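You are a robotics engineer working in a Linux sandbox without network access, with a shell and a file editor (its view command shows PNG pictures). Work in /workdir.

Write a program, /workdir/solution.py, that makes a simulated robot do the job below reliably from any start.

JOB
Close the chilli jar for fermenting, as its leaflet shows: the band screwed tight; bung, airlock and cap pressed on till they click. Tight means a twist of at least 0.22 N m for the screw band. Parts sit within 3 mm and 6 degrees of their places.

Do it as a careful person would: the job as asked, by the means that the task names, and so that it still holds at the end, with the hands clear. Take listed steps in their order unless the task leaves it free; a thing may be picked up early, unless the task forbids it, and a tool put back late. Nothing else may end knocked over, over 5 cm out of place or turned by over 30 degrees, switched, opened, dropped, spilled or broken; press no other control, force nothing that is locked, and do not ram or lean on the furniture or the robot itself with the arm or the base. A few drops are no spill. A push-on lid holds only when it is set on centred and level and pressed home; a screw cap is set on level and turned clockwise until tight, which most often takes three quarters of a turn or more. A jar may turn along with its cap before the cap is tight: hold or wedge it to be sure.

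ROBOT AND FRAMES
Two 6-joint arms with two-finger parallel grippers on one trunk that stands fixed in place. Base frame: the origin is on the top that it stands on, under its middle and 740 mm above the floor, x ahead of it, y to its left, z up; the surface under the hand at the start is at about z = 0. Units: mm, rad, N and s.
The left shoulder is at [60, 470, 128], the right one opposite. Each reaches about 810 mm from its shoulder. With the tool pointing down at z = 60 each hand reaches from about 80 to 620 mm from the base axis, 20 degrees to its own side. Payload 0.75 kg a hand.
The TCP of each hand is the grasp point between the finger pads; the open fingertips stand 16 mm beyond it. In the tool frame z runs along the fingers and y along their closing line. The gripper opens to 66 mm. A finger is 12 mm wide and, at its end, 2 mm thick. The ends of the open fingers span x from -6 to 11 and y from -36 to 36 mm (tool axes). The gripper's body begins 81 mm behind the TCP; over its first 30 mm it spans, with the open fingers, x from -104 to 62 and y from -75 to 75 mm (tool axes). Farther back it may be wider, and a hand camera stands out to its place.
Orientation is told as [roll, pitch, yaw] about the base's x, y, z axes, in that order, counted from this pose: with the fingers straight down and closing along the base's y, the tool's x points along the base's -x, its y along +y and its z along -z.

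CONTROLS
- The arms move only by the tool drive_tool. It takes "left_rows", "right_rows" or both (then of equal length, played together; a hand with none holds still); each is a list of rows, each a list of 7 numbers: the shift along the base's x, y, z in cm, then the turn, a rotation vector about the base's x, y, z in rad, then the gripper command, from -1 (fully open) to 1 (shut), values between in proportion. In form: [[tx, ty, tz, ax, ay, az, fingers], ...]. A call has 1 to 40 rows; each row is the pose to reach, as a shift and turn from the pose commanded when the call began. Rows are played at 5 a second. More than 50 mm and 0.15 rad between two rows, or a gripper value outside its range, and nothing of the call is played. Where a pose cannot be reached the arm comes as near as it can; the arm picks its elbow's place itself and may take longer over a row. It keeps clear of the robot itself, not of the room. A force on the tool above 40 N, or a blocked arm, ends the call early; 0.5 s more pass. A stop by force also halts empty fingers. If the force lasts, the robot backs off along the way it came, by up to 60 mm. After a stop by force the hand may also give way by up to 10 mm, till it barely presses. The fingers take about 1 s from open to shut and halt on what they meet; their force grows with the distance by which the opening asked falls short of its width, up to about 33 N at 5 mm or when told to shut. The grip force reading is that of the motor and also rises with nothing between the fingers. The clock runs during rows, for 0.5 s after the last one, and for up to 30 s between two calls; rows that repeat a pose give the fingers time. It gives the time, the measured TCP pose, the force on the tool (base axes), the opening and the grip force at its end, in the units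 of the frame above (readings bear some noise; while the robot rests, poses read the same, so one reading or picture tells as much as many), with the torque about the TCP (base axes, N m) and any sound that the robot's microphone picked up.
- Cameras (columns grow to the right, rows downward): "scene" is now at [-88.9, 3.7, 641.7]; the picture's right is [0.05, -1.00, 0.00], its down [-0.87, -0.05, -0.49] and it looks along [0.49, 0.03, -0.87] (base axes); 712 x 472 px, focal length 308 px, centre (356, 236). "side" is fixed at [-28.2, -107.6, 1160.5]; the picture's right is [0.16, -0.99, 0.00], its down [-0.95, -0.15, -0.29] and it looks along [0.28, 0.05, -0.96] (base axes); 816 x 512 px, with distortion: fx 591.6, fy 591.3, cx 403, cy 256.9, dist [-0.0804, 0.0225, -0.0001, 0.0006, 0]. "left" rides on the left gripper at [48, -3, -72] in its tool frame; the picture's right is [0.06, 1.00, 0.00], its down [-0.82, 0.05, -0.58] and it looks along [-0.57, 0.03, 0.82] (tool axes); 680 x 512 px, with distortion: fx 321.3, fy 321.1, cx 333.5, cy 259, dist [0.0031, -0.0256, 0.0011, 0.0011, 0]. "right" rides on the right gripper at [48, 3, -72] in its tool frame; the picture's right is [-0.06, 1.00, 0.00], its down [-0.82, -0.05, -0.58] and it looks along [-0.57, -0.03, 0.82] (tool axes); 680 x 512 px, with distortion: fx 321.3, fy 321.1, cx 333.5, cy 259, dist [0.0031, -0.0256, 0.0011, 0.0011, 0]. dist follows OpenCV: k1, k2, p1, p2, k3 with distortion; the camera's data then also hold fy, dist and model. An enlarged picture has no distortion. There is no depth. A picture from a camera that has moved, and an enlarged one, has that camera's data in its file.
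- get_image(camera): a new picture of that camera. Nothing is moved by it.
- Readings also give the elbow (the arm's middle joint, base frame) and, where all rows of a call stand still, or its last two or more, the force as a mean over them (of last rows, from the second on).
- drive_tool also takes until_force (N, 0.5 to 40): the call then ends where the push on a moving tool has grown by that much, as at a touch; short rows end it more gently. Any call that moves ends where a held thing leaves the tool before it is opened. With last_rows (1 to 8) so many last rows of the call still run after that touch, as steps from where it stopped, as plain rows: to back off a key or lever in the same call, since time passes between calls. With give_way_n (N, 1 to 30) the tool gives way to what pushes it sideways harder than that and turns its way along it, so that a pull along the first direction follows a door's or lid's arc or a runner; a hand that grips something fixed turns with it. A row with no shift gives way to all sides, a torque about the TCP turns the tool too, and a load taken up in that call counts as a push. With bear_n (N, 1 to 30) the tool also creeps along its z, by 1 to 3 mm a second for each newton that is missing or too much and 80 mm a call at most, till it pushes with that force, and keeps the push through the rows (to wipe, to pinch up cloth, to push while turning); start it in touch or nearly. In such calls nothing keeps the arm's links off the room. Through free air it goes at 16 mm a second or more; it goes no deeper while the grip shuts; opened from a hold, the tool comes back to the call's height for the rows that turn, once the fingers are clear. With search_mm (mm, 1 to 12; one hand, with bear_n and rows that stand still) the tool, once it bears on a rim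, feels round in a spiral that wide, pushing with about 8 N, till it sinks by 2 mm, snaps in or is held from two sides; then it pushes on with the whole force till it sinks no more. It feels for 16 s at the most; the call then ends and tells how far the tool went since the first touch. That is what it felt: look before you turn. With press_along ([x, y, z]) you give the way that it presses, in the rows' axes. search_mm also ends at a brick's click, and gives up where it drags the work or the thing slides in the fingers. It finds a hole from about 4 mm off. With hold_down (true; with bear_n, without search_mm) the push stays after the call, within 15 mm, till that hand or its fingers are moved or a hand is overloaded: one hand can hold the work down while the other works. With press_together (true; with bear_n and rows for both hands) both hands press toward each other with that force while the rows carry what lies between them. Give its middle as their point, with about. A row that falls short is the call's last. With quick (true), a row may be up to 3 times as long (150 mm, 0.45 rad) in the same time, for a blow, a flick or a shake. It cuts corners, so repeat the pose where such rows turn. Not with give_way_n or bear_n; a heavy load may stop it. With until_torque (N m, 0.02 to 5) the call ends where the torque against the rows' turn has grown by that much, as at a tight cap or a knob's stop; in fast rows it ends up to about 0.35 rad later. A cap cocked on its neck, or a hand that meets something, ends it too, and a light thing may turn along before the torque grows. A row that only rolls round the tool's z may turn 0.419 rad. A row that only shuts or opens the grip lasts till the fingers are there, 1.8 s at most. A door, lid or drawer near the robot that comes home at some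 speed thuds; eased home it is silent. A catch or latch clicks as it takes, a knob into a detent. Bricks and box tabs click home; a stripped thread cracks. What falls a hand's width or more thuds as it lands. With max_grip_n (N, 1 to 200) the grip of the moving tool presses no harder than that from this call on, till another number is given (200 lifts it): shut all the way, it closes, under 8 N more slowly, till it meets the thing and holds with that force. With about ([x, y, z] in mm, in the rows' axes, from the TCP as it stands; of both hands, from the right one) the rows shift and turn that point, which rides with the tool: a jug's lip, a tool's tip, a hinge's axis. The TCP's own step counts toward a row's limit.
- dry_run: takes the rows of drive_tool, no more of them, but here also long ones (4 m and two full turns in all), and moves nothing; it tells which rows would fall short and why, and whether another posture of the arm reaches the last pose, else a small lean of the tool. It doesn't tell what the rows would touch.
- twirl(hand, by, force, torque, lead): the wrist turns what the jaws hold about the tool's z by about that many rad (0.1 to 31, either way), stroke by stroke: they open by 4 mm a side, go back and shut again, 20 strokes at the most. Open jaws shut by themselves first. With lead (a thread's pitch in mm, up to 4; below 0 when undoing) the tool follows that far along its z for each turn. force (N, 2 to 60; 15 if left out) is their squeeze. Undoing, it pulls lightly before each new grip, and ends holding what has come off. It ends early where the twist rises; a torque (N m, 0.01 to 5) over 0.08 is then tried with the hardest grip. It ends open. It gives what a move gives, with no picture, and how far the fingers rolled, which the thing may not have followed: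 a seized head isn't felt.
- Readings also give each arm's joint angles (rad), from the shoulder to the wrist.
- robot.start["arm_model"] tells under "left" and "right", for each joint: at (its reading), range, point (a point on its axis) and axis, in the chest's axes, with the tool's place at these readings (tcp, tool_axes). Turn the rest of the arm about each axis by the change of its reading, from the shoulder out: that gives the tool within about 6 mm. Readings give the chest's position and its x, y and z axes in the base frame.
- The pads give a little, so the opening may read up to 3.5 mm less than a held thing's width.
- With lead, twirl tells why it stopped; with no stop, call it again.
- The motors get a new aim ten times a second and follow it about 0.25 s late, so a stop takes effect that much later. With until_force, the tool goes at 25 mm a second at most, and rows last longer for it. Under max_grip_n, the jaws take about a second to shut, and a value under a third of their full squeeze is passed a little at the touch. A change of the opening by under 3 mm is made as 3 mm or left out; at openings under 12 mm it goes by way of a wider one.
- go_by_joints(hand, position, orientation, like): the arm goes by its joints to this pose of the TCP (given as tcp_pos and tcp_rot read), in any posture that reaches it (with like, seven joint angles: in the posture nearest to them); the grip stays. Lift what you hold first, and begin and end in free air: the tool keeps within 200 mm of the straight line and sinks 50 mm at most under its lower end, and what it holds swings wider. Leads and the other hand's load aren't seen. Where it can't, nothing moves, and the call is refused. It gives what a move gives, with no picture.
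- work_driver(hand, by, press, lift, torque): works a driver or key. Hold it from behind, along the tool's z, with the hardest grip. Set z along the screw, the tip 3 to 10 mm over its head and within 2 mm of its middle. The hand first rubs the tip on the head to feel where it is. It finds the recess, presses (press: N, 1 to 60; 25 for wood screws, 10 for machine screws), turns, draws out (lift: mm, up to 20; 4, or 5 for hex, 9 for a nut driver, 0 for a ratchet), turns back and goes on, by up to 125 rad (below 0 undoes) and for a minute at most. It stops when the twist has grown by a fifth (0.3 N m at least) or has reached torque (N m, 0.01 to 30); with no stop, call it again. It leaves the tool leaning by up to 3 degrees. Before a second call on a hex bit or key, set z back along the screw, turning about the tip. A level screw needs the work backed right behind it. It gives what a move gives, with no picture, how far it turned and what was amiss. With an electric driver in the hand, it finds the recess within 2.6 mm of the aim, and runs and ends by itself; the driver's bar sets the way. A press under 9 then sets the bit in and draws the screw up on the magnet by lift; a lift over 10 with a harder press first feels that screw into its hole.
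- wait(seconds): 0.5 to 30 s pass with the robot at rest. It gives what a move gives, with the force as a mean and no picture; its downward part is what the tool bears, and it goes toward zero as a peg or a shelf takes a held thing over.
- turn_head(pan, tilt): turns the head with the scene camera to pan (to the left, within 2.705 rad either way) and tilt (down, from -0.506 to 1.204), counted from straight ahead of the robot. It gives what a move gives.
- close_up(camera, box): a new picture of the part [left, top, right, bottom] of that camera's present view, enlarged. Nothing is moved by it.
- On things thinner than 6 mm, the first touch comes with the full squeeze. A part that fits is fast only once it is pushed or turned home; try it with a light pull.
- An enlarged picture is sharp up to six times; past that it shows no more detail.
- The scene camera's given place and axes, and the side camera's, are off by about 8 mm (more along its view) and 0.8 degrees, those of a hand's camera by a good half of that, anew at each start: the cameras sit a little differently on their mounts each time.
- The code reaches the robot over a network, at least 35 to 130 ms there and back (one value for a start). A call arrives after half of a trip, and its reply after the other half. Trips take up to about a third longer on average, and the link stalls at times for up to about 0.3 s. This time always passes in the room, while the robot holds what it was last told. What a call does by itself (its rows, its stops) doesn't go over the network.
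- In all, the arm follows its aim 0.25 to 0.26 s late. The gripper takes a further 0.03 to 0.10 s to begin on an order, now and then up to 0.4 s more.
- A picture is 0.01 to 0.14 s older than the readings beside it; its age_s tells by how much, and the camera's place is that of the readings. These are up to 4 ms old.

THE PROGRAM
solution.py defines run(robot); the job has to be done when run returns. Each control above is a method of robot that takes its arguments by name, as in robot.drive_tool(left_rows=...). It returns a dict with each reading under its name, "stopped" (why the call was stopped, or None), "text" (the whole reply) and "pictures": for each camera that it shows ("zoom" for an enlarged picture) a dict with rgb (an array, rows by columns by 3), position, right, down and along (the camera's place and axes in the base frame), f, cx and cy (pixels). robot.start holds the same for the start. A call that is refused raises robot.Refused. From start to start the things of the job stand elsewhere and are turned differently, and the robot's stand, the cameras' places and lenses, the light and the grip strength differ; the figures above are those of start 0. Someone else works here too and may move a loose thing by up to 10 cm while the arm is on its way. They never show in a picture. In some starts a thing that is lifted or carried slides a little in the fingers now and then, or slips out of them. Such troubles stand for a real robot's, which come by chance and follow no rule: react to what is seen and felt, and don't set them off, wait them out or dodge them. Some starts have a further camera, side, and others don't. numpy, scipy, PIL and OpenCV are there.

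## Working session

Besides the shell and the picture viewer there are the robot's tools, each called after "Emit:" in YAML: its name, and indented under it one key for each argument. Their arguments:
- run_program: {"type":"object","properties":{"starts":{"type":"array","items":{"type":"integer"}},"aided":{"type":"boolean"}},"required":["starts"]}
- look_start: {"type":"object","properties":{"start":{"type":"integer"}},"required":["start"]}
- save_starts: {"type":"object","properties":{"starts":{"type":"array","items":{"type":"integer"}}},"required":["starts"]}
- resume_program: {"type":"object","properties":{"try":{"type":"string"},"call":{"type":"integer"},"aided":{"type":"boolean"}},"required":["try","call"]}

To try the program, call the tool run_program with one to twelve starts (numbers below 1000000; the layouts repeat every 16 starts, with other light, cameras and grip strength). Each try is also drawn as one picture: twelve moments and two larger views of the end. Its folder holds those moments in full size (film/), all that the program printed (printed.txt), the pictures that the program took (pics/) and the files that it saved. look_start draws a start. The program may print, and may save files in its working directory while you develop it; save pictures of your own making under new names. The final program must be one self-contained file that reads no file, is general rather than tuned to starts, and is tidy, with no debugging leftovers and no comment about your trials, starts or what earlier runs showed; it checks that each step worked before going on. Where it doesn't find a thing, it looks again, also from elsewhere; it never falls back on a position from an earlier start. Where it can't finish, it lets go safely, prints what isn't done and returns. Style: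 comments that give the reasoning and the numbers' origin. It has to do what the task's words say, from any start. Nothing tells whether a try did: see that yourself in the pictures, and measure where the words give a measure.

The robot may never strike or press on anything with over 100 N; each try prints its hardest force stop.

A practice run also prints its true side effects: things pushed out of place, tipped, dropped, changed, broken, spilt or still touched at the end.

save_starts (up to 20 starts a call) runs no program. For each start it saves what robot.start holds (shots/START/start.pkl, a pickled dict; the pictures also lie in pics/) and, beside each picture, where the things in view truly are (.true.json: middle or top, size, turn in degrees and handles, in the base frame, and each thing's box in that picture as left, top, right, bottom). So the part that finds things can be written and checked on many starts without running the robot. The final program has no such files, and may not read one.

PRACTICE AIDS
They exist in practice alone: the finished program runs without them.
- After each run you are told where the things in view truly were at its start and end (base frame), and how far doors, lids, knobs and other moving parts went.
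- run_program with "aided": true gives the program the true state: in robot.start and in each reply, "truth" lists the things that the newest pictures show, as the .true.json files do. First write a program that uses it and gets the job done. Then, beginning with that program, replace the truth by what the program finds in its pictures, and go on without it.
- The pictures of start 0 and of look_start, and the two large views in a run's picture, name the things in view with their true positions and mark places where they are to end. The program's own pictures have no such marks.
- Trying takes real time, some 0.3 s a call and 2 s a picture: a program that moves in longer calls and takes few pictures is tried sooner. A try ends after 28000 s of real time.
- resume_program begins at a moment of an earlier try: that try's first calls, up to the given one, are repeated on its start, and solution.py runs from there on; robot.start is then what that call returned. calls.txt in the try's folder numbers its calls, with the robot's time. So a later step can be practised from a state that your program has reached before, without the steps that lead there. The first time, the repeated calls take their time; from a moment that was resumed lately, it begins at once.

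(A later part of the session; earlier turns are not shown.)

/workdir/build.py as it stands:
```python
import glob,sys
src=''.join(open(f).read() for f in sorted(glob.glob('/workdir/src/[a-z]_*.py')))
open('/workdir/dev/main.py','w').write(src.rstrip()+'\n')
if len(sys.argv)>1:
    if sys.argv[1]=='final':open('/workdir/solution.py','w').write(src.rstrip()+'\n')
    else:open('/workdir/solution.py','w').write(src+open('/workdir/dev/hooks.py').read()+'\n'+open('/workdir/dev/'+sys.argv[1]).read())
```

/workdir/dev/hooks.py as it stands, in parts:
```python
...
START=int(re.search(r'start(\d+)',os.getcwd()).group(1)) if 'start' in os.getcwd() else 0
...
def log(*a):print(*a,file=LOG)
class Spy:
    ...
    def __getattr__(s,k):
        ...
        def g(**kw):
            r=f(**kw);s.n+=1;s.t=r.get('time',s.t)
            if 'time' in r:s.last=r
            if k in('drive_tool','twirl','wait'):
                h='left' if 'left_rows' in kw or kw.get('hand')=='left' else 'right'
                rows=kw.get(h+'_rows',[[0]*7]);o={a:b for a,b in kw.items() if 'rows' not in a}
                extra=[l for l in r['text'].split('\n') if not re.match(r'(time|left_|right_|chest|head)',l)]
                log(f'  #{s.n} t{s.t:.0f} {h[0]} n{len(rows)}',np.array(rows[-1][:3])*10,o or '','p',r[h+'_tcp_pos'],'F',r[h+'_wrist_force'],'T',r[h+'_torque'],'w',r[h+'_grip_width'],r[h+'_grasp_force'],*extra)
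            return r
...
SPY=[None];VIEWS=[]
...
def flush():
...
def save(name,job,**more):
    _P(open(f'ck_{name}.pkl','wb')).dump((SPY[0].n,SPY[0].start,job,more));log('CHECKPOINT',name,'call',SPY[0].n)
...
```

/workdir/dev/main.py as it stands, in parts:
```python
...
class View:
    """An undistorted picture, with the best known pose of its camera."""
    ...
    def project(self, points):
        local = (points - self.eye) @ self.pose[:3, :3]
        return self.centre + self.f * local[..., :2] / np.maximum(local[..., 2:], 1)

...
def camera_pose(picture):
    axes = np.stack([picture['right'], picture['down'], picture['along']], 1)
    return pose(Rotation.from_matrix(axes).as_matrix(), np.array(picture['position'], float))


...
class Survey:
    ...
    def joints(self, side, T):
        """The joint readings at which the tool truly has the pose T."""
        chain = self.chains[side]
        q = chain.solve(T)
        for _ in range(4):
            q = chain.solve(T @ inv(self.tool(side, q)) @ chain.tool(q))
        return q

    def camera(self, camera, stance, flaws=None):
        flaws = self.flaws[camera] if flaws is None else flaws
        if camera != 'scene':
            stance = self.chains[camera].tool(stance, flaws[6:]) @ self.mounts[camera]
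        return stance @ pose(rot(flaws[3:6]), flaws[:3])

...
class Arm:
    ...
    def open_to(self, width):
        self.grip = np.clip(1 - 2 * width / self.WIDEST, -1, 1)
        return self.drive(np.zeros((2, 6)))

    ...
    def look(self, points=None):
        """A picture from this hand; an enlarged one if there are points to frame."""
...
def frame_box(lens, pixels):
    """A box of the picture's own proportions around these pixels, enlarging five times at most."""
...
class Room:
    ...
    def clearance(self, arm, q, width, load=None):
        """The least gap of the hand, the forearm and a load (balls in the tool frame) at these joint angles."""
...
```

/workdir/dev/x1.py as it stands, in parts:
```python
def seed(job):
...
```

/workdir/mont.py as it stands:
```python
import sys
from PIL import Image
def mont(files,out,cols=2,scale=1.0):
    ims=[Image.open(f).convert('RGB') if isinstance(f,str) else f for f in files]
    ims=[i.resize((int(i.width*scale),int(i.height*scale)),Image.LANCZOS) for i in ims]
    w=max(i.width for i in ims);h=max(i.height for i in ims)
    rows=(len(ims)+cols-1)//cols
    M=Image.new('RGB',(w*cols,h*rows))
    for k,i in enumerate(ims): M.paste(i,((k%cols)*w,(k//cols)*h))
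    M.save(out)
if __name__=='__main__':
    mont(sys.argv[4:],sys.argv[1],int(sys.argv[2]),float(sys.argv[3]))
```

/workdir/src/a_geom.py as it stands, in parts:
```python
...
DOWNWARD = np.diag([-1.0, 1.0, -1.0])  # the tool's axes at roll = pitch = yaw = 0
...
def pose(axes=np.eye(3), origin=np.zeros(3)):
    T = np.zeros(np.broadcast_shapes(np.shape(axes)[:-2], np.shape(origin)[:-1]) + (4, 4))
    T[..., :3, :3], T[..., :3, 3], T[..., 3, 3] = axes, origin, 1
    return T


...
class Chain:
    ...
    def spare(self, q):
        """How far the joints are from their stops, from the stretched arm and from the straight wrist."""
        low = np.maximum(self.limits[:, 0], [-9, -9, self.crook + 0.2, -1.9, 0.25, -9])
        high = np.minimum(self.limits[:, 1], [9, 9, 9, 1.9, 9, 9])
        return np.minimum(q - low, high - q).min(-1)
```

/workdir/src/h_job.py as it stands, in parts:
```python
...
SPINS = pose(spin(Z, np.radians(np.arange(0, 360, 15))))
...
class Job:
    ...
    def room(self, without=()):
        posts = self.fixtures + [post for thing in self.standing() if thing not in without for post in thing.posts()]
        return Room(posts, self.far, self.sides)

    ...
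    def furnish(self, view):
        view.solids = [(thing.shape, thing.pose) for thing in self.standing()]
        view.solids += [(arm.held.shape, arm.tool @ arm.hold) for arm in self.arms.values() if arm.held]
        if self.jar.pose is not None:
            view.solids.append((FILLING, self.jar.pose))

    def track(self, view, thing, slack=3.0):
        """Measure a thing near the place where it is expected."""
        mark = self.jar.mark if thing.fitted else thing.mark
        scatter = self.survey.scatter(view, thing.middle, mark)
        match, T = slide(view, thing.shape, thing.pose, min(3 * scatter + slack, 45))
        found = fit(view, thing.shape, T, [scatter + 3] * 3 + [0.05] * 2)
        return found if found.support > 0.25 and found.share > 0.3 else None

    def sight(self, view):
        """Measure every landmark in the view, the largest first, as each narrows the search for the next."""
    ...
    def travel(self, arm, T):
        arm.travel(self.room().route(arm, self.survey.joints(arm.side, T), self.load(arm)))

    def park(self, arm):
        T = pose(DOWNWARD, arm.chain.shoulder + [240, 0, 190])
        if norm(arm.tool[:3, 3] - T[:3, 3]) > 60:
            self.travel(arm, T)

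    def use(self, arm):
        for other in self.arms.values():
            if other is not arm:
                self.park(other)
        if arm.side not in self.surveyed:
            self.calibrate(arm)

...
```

```bash
cd /workdir/runs/008_start0; cut -c1-210 log.txt | head -90; python3 ../../mont.py ../../tmp/a.png 4 0.6 v/0[0-9][1-9].jpg v/0[1-9]0.jpg
```

```text
  #1 t1 l n2 [0. 0. 0.]  p [428.4, 417.6, 246.8] F [0.1, -0.1, 0.6] T [0.06, -0.09, 0.04] w 65.9 0.1 left joints allow a turn about the tool's z of: [3.142, -2.793]
  #2 t6 l n21 [-134.18 -207.03   -3.33]  p [296.4, 208.7, 242.0] F [6.0, -7.6, 4.1] T [0.0, 0.06, 0.07] w 65.9 0.0 left joints allow a turn about the tool's z of: [1.745, -4.189]
  #3 t7 l n4 [-30.58 -19.18   0.46]  p [266.8, 190.6, 243.2] F [5.1, -7.8, 4.6] T [0.03, 0.08, 0.09] w 65.9 0.0 left joints allow a turn about the tool's z of: [1.571, -4.363]
  #4 t8 l n4 [ -4.32  -6.39 -77.47]  p [261.8, 186.0, 172.3] F [1.5, -0.6, 3.9] T [0.06, 0.14, -0.05] w 65.9 0.1 left joints allow a turn about the tool's z of: [1.571, -4.363]
  v5 jar sup 0.37 sh 0.82 at [248.7 140.6   0.9] ax [-2.2  1.1 57.2] d [ 3.  -1.5  0.6]
  v5 insert sup 0.63 sh 0.87 at [378.5 156.5  -1.4] ax [-0.8  0.5 57.3] d [ 0.4 -0.  -0.3]
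  v5 seal sup 0.53 sh 0.70 at [133.4 296.5  17.3] ax [ 0.3  0.1 57.3] d [ 0.2 -1.7  0.6]
  v5 cap sup 0.63 sh 1.00 at [198.4  40.7  -1.5] ax [ 0.2  0.2 57.3] d [-1.4 -0.6 -1. ]
  #6 t12 l n13 [-4.65 -0.17  2.21]  p [250.8, 187.3, 169.1] F [-5.2, 6.8, -3.8] T [-0.05, -0.09, -0.09] w 65.9 0.0 left joints allow a turn about the tool's z of: [2.793, -3.142]
  #7 t13 l n4 [ 1.23 -0.29  2.98]  p [252.5, 187.4, 171.8] F [-3.2, 5.0, -1.7] T [0.08, 0.01, -0.1] w 65.9 0.0 left joints allow a turn about the tool's z of: [2.967, -2.967]
  v8 jar sup 0.39 sh 0.70 at [235.8 144.    3.3] ax [-0.  -0.6 57.3] d [1.  1.5 2.7]
  v8 band sup 0.58 sh 0.55 at [379.5 362.   -2. ] ax [ 0.1 -0.6 57.3] d [ 1.   1.  -1.4]
  v8 insert sup 0.59 sh 0.90 at [378.1 149.4  -1.3] ax [-0.7 -0.1 57.3] d [ 1.7 -1.2 -0.5]
  v8 weight sup 0.43 sh 0.91 at [333.9 229.    0.6] ax [-1.8  0.1 57.3] d [0.8 0.1 0.6]
  v8 float sup 0.71 sh 1.00 at [288.8  -4.9  -2.6] ax [-0.8  0.7 57.3] d [ 0.8 -2.9 -1.8]
  v8 bung sup 0.60 sh 1.00 at [446.3 -44.1  -4.7] ax [-0.3 -0.6 57.3] d [ 2.8 -5.3 -4.2]
  #9 t17 l n13 [-5.52 -8.72  2.02]  p [249.9, 174.1, 172.1] F [4.4, -7.7, 2.0] T [0.09, 0.02, -0.08] w 65.9 0.0 left joints allow a turn about the tool's z of: [4.189, -1.745]
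  #10 t18 l n4 [-2.08 -0.34  0.36]  p [246.9, 174.8, 172.9] F [4.8, -8.3, 1.8] T [0.09, -0.01, -0.12] w 65.9 0.1 left joints allow a turn about the tool's z of: [4.363, -1.571]
  v11 jar sup 0.38 sh 0.83 at [241.2 141.6   1.8] ax [-1.   0.7 57.3] d [ 2.1 -1.7  1.7]
  v11 seal sup 0.51 sh 1.00 at [130.7 296.6  16.5] ax [ 1.2 -1.  57.3] d [ 0.4 -0.9  0.8]
  v11 float sup 0.63 sh 0.91 at [288.3  -1.4  -1.5] ax [-1.   0.2 57.3] d [ 0.8 -1.9 -1.7]
  v11 insert sup 0.60 sh 0.84 at [377.7 150.8  -1. ] ax [-0.5 -0.  57.3] d [ 1.3  0.1 -0.6]
  v11 band sup 0.63 sh 1.00 at [381.3 364.   -3.1] ax [-0.2 -0.3 57.3] d [ 2.4  2.4 -3.1]
  v11 weight sup 0.47 sh 1.00 at [334.3 230.2   0.4] ax [-1.  -0.4 57.3] d [-0.1  0.1  0.4]
  #12 t20 l n2 [0. 0. 0.]  p [246.7, 175.2, 172.9] F [2.7, -3.5, 0.0] T [-0.06, -0.07, -0.1] w 30.1 0.0 left joints allow a turn about the tool's z of: [4.363, -1.571]
  v13 fingers sup 0.68 sh 1.00 at [241.5 177.4 172.4] ax [ -7.2  -4.2 -56.7] d [0.5 0.3 0.7]
[2.93 1.33 0.42] [ -1.62  -2.99  -5.19  -1.11  -2.11   6.87  15.21  23.38 -22.24  -2.06 -11.75 -36.38  -9.84]
CHECKPOINT cal call 13
plan 2.4113547949265164 [[ -0.71   0.71   0.   335.13]
 [  0.71   0.71   0.   229.27]
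 [  0.     0.    -1.    30.53]
 [  0.     0.     0.     1.  ]] [[ -0.5    0.87   0.   240.16]
 [  0.87   0.5    0.   142.45]
 [  0.     0.    -1.   107.63]
 [  0.     0.     0.     1.  ]]
  #14 t22 l n2 [0. 0. 0.]  p [247.0, 175.5, 172.8] F [3.3, -6.5, 0.1] T [0.01, -0.07, 0.06] w 65.9 0.1 left joints allow a turn about the tool's z of: [4.363, -1.571]
  #15 t25 l n12 [ 79.54  39.98 -60.22]  p [325.8, 215.3, 119.3] F [1.3, -2.8, 3.3] T [0.01, 0.1, 0.1] w 65.9 0.0 left joints allow a turn about the tool's z of: [3.142, -2.793]
  #16 t26 l n4 [ 15.35  11.75 -12.98]  p [341.4, 226.5, 105.6] F [1.2, -0.8, 3.7] T [0.03, 0.11, 0.12] w 65.9 0.1 left joints allow a turn about the tool's z of: [2.967, -2.967]
  v17 weight sup 0.48 sh 1.00 at [332.8 229.2   0.5] ax [-0.6  0.2 57.3] d [-0.1 -0.2 -0.1]
  v17 insert sup 0.59 sh 1.00 at [380.5 148.9  -1.9] ax [-0.4  0.  57.3] d [ 1.5 -1.  -1.1]
  v17 bung sup 0.56 sh 1.00 at [444.7 -41.   -2. ] ax [ 0.5 -0.1 57.3] d [ 1.2 -3.  -1.4]
  #18 t28 l n4 [ -2.58  -4.41 -44.87]  p [340.8, 225.6, 60.6] F [-0.4, 1.2, 2.2] T [-0.05, -0.05, 0.07] w 65.9 0.0 left joints allow a turn about the tool's z of: [2.967, -2.967]
  v19 weight sup 0.54 sh 1.00 at [334.6 230.2  -1.4] ax [-0.  -0.4 57.3] d [ 0.  0. -1.]
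  #20 t29 l n2 [0. 0. 0.]  p [340.3, 225.8, 59.7] F [0.4, -0.4, 1.3] T [0.03, 0.12, 0.03] w 32.0 0.1 left joints allow a turn about the tool's z of: [2.967, -2.967]
  #21 t30 l n2 [ -1.19  -1.13 -13.89]  p [340.4, 224.3, 48.5] F [1.2, -0.9, 3.6] T [0.01, 0.13, 0.12] w 32.0 0.0 left joints allow a turn about the tool's z of: [2.967, -2.967]
  #22 t31 l n2 [ 0.58  2.2  -1.78]  p [339.3, 225.4, 46.1] F [1.3, -1.6, 3.4] T [0.04, 0.04, 0.08] w 32.0 0.1 left joints allow a turn about the tool's z of: [2.967, -2.967]
  #23 t32 l n2 [  0.76   0.14 -10.71]  p [339.8, 224.7, 34.9] F [1.1, -2.2, 2.8] T [0.07, 0.09, 0.08] w 32.0 0.0 left joints allow a turn about the tool's z of: [2.967, -2.967]
  #24 t33 l n2 [ 0.21  0.92 -5.25]  p [339.6, 225.3, 30.2] F [0.8, -1.4, 3.4] T [0.03, 0.11, -0.07] w 32.0 0.0 left joints allow a turn about the tool's z of: [2.967, -2.967]
  #25 t35 l n4 [0. 0. 0.] {'max_grip_n': 20} p [340.3, 226.2, 29.4] F [0.7, -1.9, 4.9] T [0.18, -0.02, -0.01] w 12.5 17.4 left joints allow a turn about the tool's z of: [2.967, -2.967]
  #26 t36 l n4 [ 3.84 -3.04 44.69]  p [339.3, 227.2, 62.1] F [-0.9, 0.4, -5.9] T [-0.05, -0.11, 0.05] w 12.5 17.1 left joints allow a turn about the tool's z of: [2.967, -2.967]
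CHECKPOINT wp call 26
  #27 t38 l n6 [-34.73 -47.4   96.22]  p [307.9, 180.3, 165.1] F [-5.0, 7.0, -2.9] T [0.0, -0.05, -0.08] w 12.5 17.0 left joints allow a turn about the tool's z of: [2.967, -2.967]
  #28 t40 l n5 [-55.08 -57.7   17.57]  p [252.6, 121.9, 182.0] F [-2.9, 5.5, -1.8] T [0.05, -0.03, -0.04] w 12.5 17.2 left joints allow a turn about the tool's z of: [2.967, -2.967]
  v29 weight sup 0.57 sh 0.63 at [249.7 127.9 151.9] ax [-0.4 -0.4 57.3] d [ 0.  -0.1 -0. ]
  v29 insert sup 0.65 sh 1.00 at [379.8 150.1  -0.3] ax [-0.9 -0.  57.3] d [ 0.8 -0.1 -0.9]
  v29 cap sup 0.67 sh 1.00 at [200.3  40.5   0.9] ax [-0.1  0.4 57.3] d [0.2 0.5 0.6]
Traceback (most recent call last):
  File "solution.py", line 1134, in run
    seated=job.bring(th,plan);log('hold',arm.hold,plan.hold)
  File "solution.py", line 1026, in bring
    T = self.aim(arm, plan)
  File "solution.py", line 1019, in aim
    return self.measure(view, base)
           ~~~~~~~~~~~~^^^^^^^^^^^^
  File "solution.py", line 962, in measure
    raise Trouble('the %s is not where it was' % thing.name)
<run_path>.Trouble: the jar is not where it was
Traceback (most recent call last):
  File "/workdir/runs/008_start0/../../mont.py", line 12, in <module>
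    mont(sys.argv[4:],sys.argv[1],int(sys.argv[2]),float(sys.argv[3]))
    ~~~~^^^^^^^^^^^^^^^^^^^^^^^^^^^^^^^^^^^^^^^^^^^^^^^^^^^^^^^^^^^^^^
  File "/workdir/runs/008_start0/../../mont.py", line 4, in mont
    ims=[Image.open(f).convert('RGB') if isinstance(f,str) else f for f in files]
         ~~~~~~~~~~^^^
FileNotFoundError: [Errno 2] No such file or directory: 'v/0[1-9]0.jpg'
```

View /workdir/tmp/a.png

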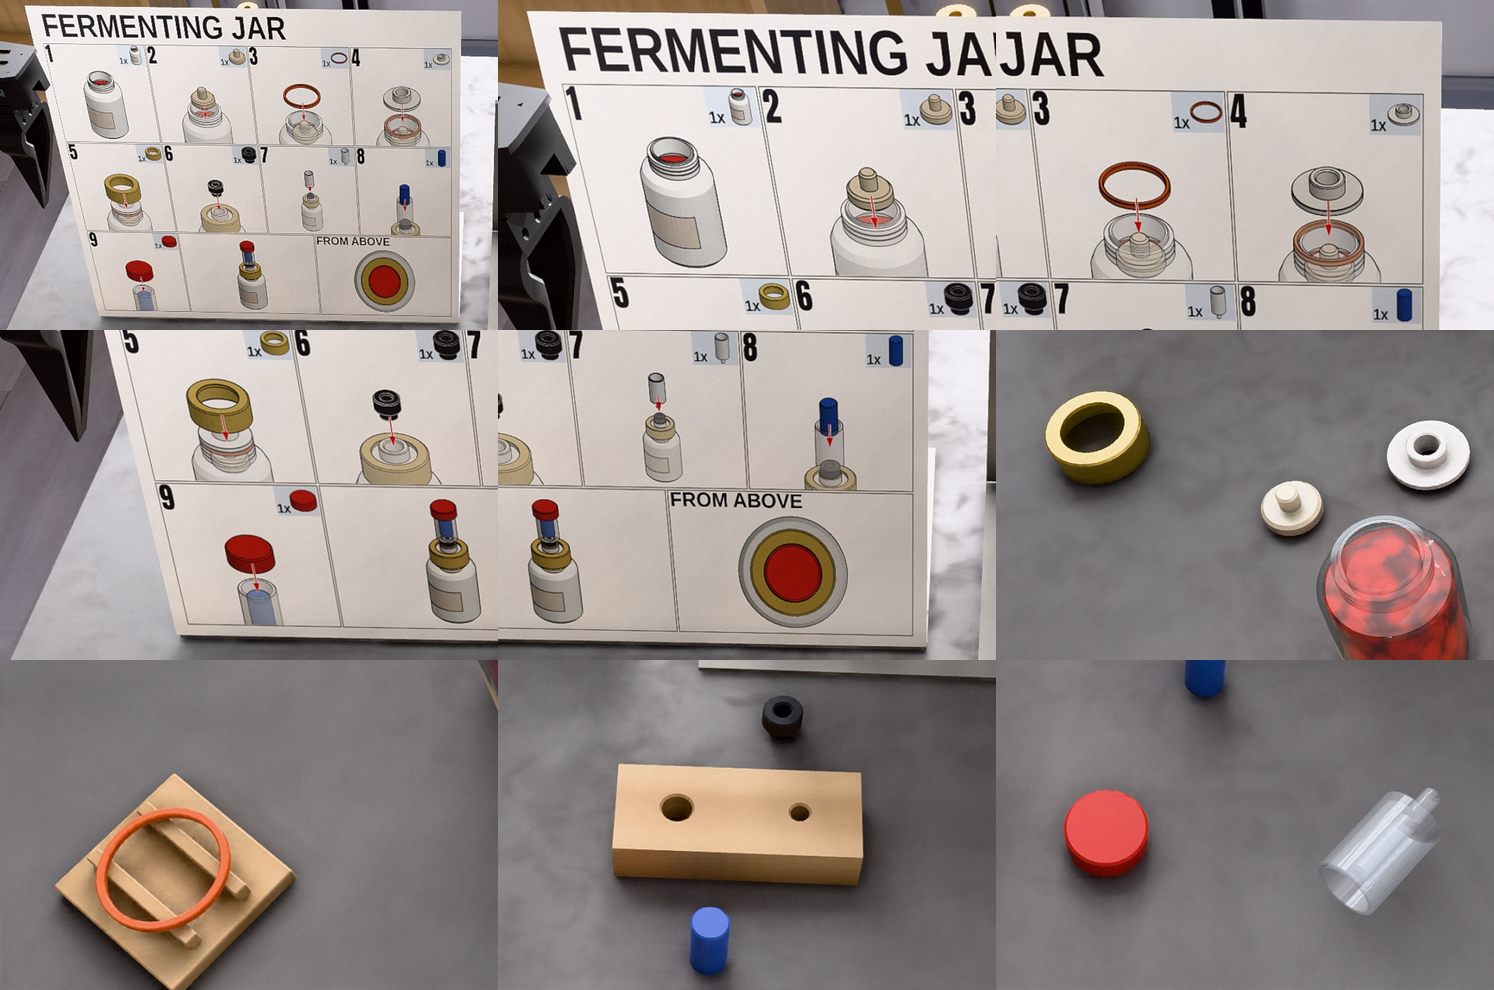

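```bash
cd /workdir; cat > dev/mv.py <<'E'
import sys,glob
sys.path.insert(0,'/workdir');from mont import mont
run=glob.glob(f'/workdir/runs/{sys.argv[1]}*')[0];cols=int(sys.argv[2]);sc=float(sys.argv[3])
fs=[f'{run}/v/{int(n):03d}.jpg' for n in sys.argv[4:]] or sorted(glob.glob(run+'/v/*.jpg'))
mont(fs,'/workdir/tmp/a.png',cols,sc)
E
python3 dev/mv.py 008 3 0.7 5 8 13 17 19 29; sed -i "s/(time|left_|right_|chest|head)/(time|left_|right_|chest|head|left joints|right joints)/" dev/hooks.py
```

```text
(no output)
```

View /workdir/tmp/a.png

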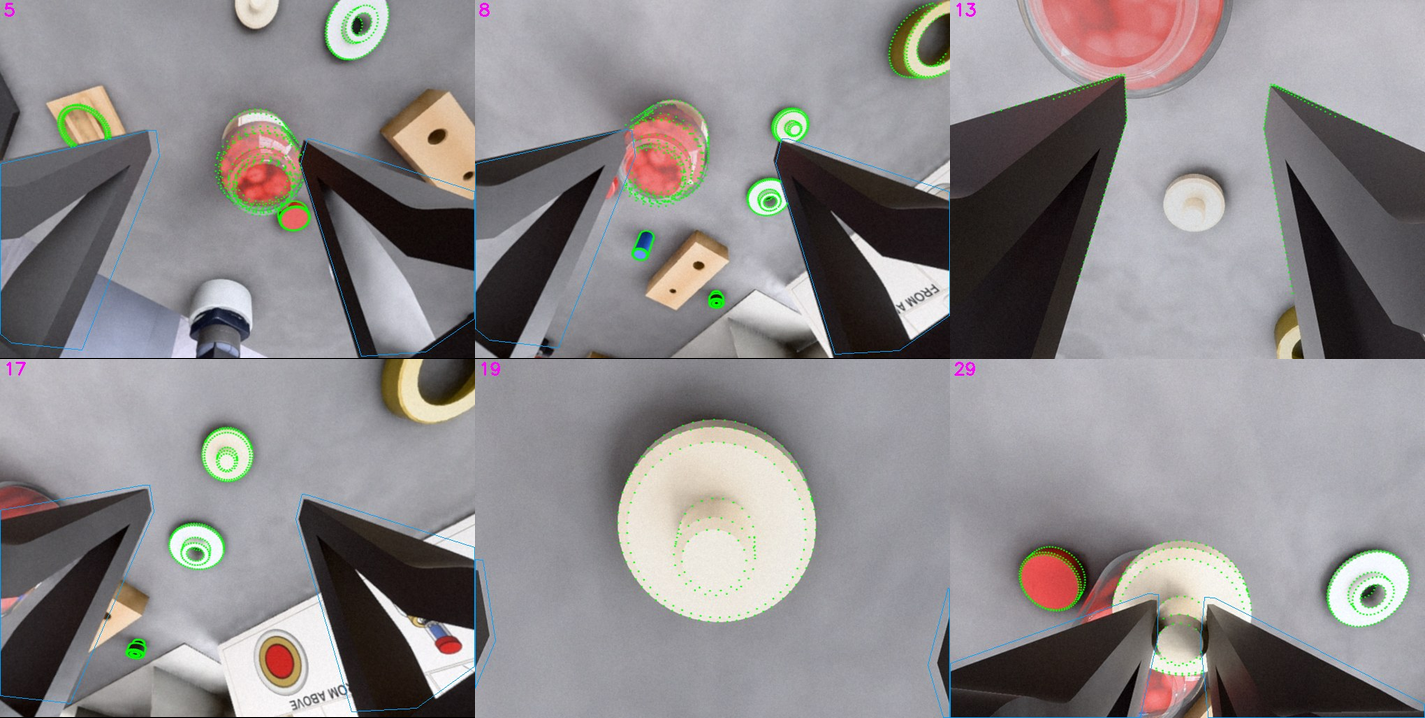

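```bash
cd /workdir; python3 - <<'E'
p='src/h_job.py';s=open(p).read()
s=s.replace("""    def track(self, view, thing, slack=3.0):""","""    def scene_views(self):
        \"\"\"Enlarged pictures from the head that tile the mat between the arms, with overlap.\"\"\"
        self.robot.turn_head(pan=0.15, tilt=1.1)
        lens = self.robot.get_image(camera='scene')['pictures']['scene']
        whole = View(lens, 'scene', camera_pose(lens))
        for x, y in itertools.product((150, 380), (-170, 115, 400)):
            corners = np.array(list(itertools.product((x - 155, x + 155), (y - 185, y + 185), [20])))
            picture = self.robot.close_up(camera='scene', box=frame_box(lens, whole.project(corners)))['pictures']['zoom']
            view = View(picture, 'scene', camera_pose(picture))
            view.pose = self.survey.camera('scene', view.stance)
            yield view

    def track(self, view, thing, slack=3.0):""")
open(p,'w').write(s)
p='dev/x1.py';s=open(p).read()
open('dev/hooks.py','a').write(s[:s.index('def run')])
E
cat > dev/x2.py <<'E'
def run(robot):
    SPY[0]=robot=Spy(robot);job=Job(robot);seed(job)
    try:
        for a in job.arms.values():job.park(a)
        for v in job.scene_views():pass
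        arm=job.arms['left' if job.jar.pose[1,3]>20 else 'right'];job.use(arm)
        for n in('bung','airlock','seal','insert'):
            th=job.things[n];R=DOWNWARD
            poses=np.array([pose(S[:3,:3]@R,th.middle+Z*h-S[:3,:3]@R@np.array([x,0,0])) for h in(90,130) for x in(5,-30,-70) for S in SPINS[np.random.default_rng(START).permutation(24)]])
            q=job.survey.joints(arm.side,poses);good=(arm.chain.spare(q)>.05)&(job.room().clearance(arm,q,66)>25)
            if good.any():
                arm.open_to(66);job.travel(arm,poses[good.argmax()]);v=arm.look();job.sight(v)
                v=arm.look(th.corners(margin=14));job.furnish(v);job.track(v,th,8)
        for k in(0,9):
            T=pose(SPINS[k,:3,:3]@DOWNWARD,job.jar.pose[:3,3]+Z*165)
            q=job.survey.joints(arm.side,T)
            if arm.chain.spare(q)>.05 and job.room().clearance(arm,q,66)>15:
                job.travel(arm,T);v=arm.look(job.jar.corners(margin=5));job.sight(v)
        save('end',job)
    except Exception:traceback.print_exc();log(traceback.format_exc())
    flush()
E
python3 build.py x2.py
```

```text
(no output)
```

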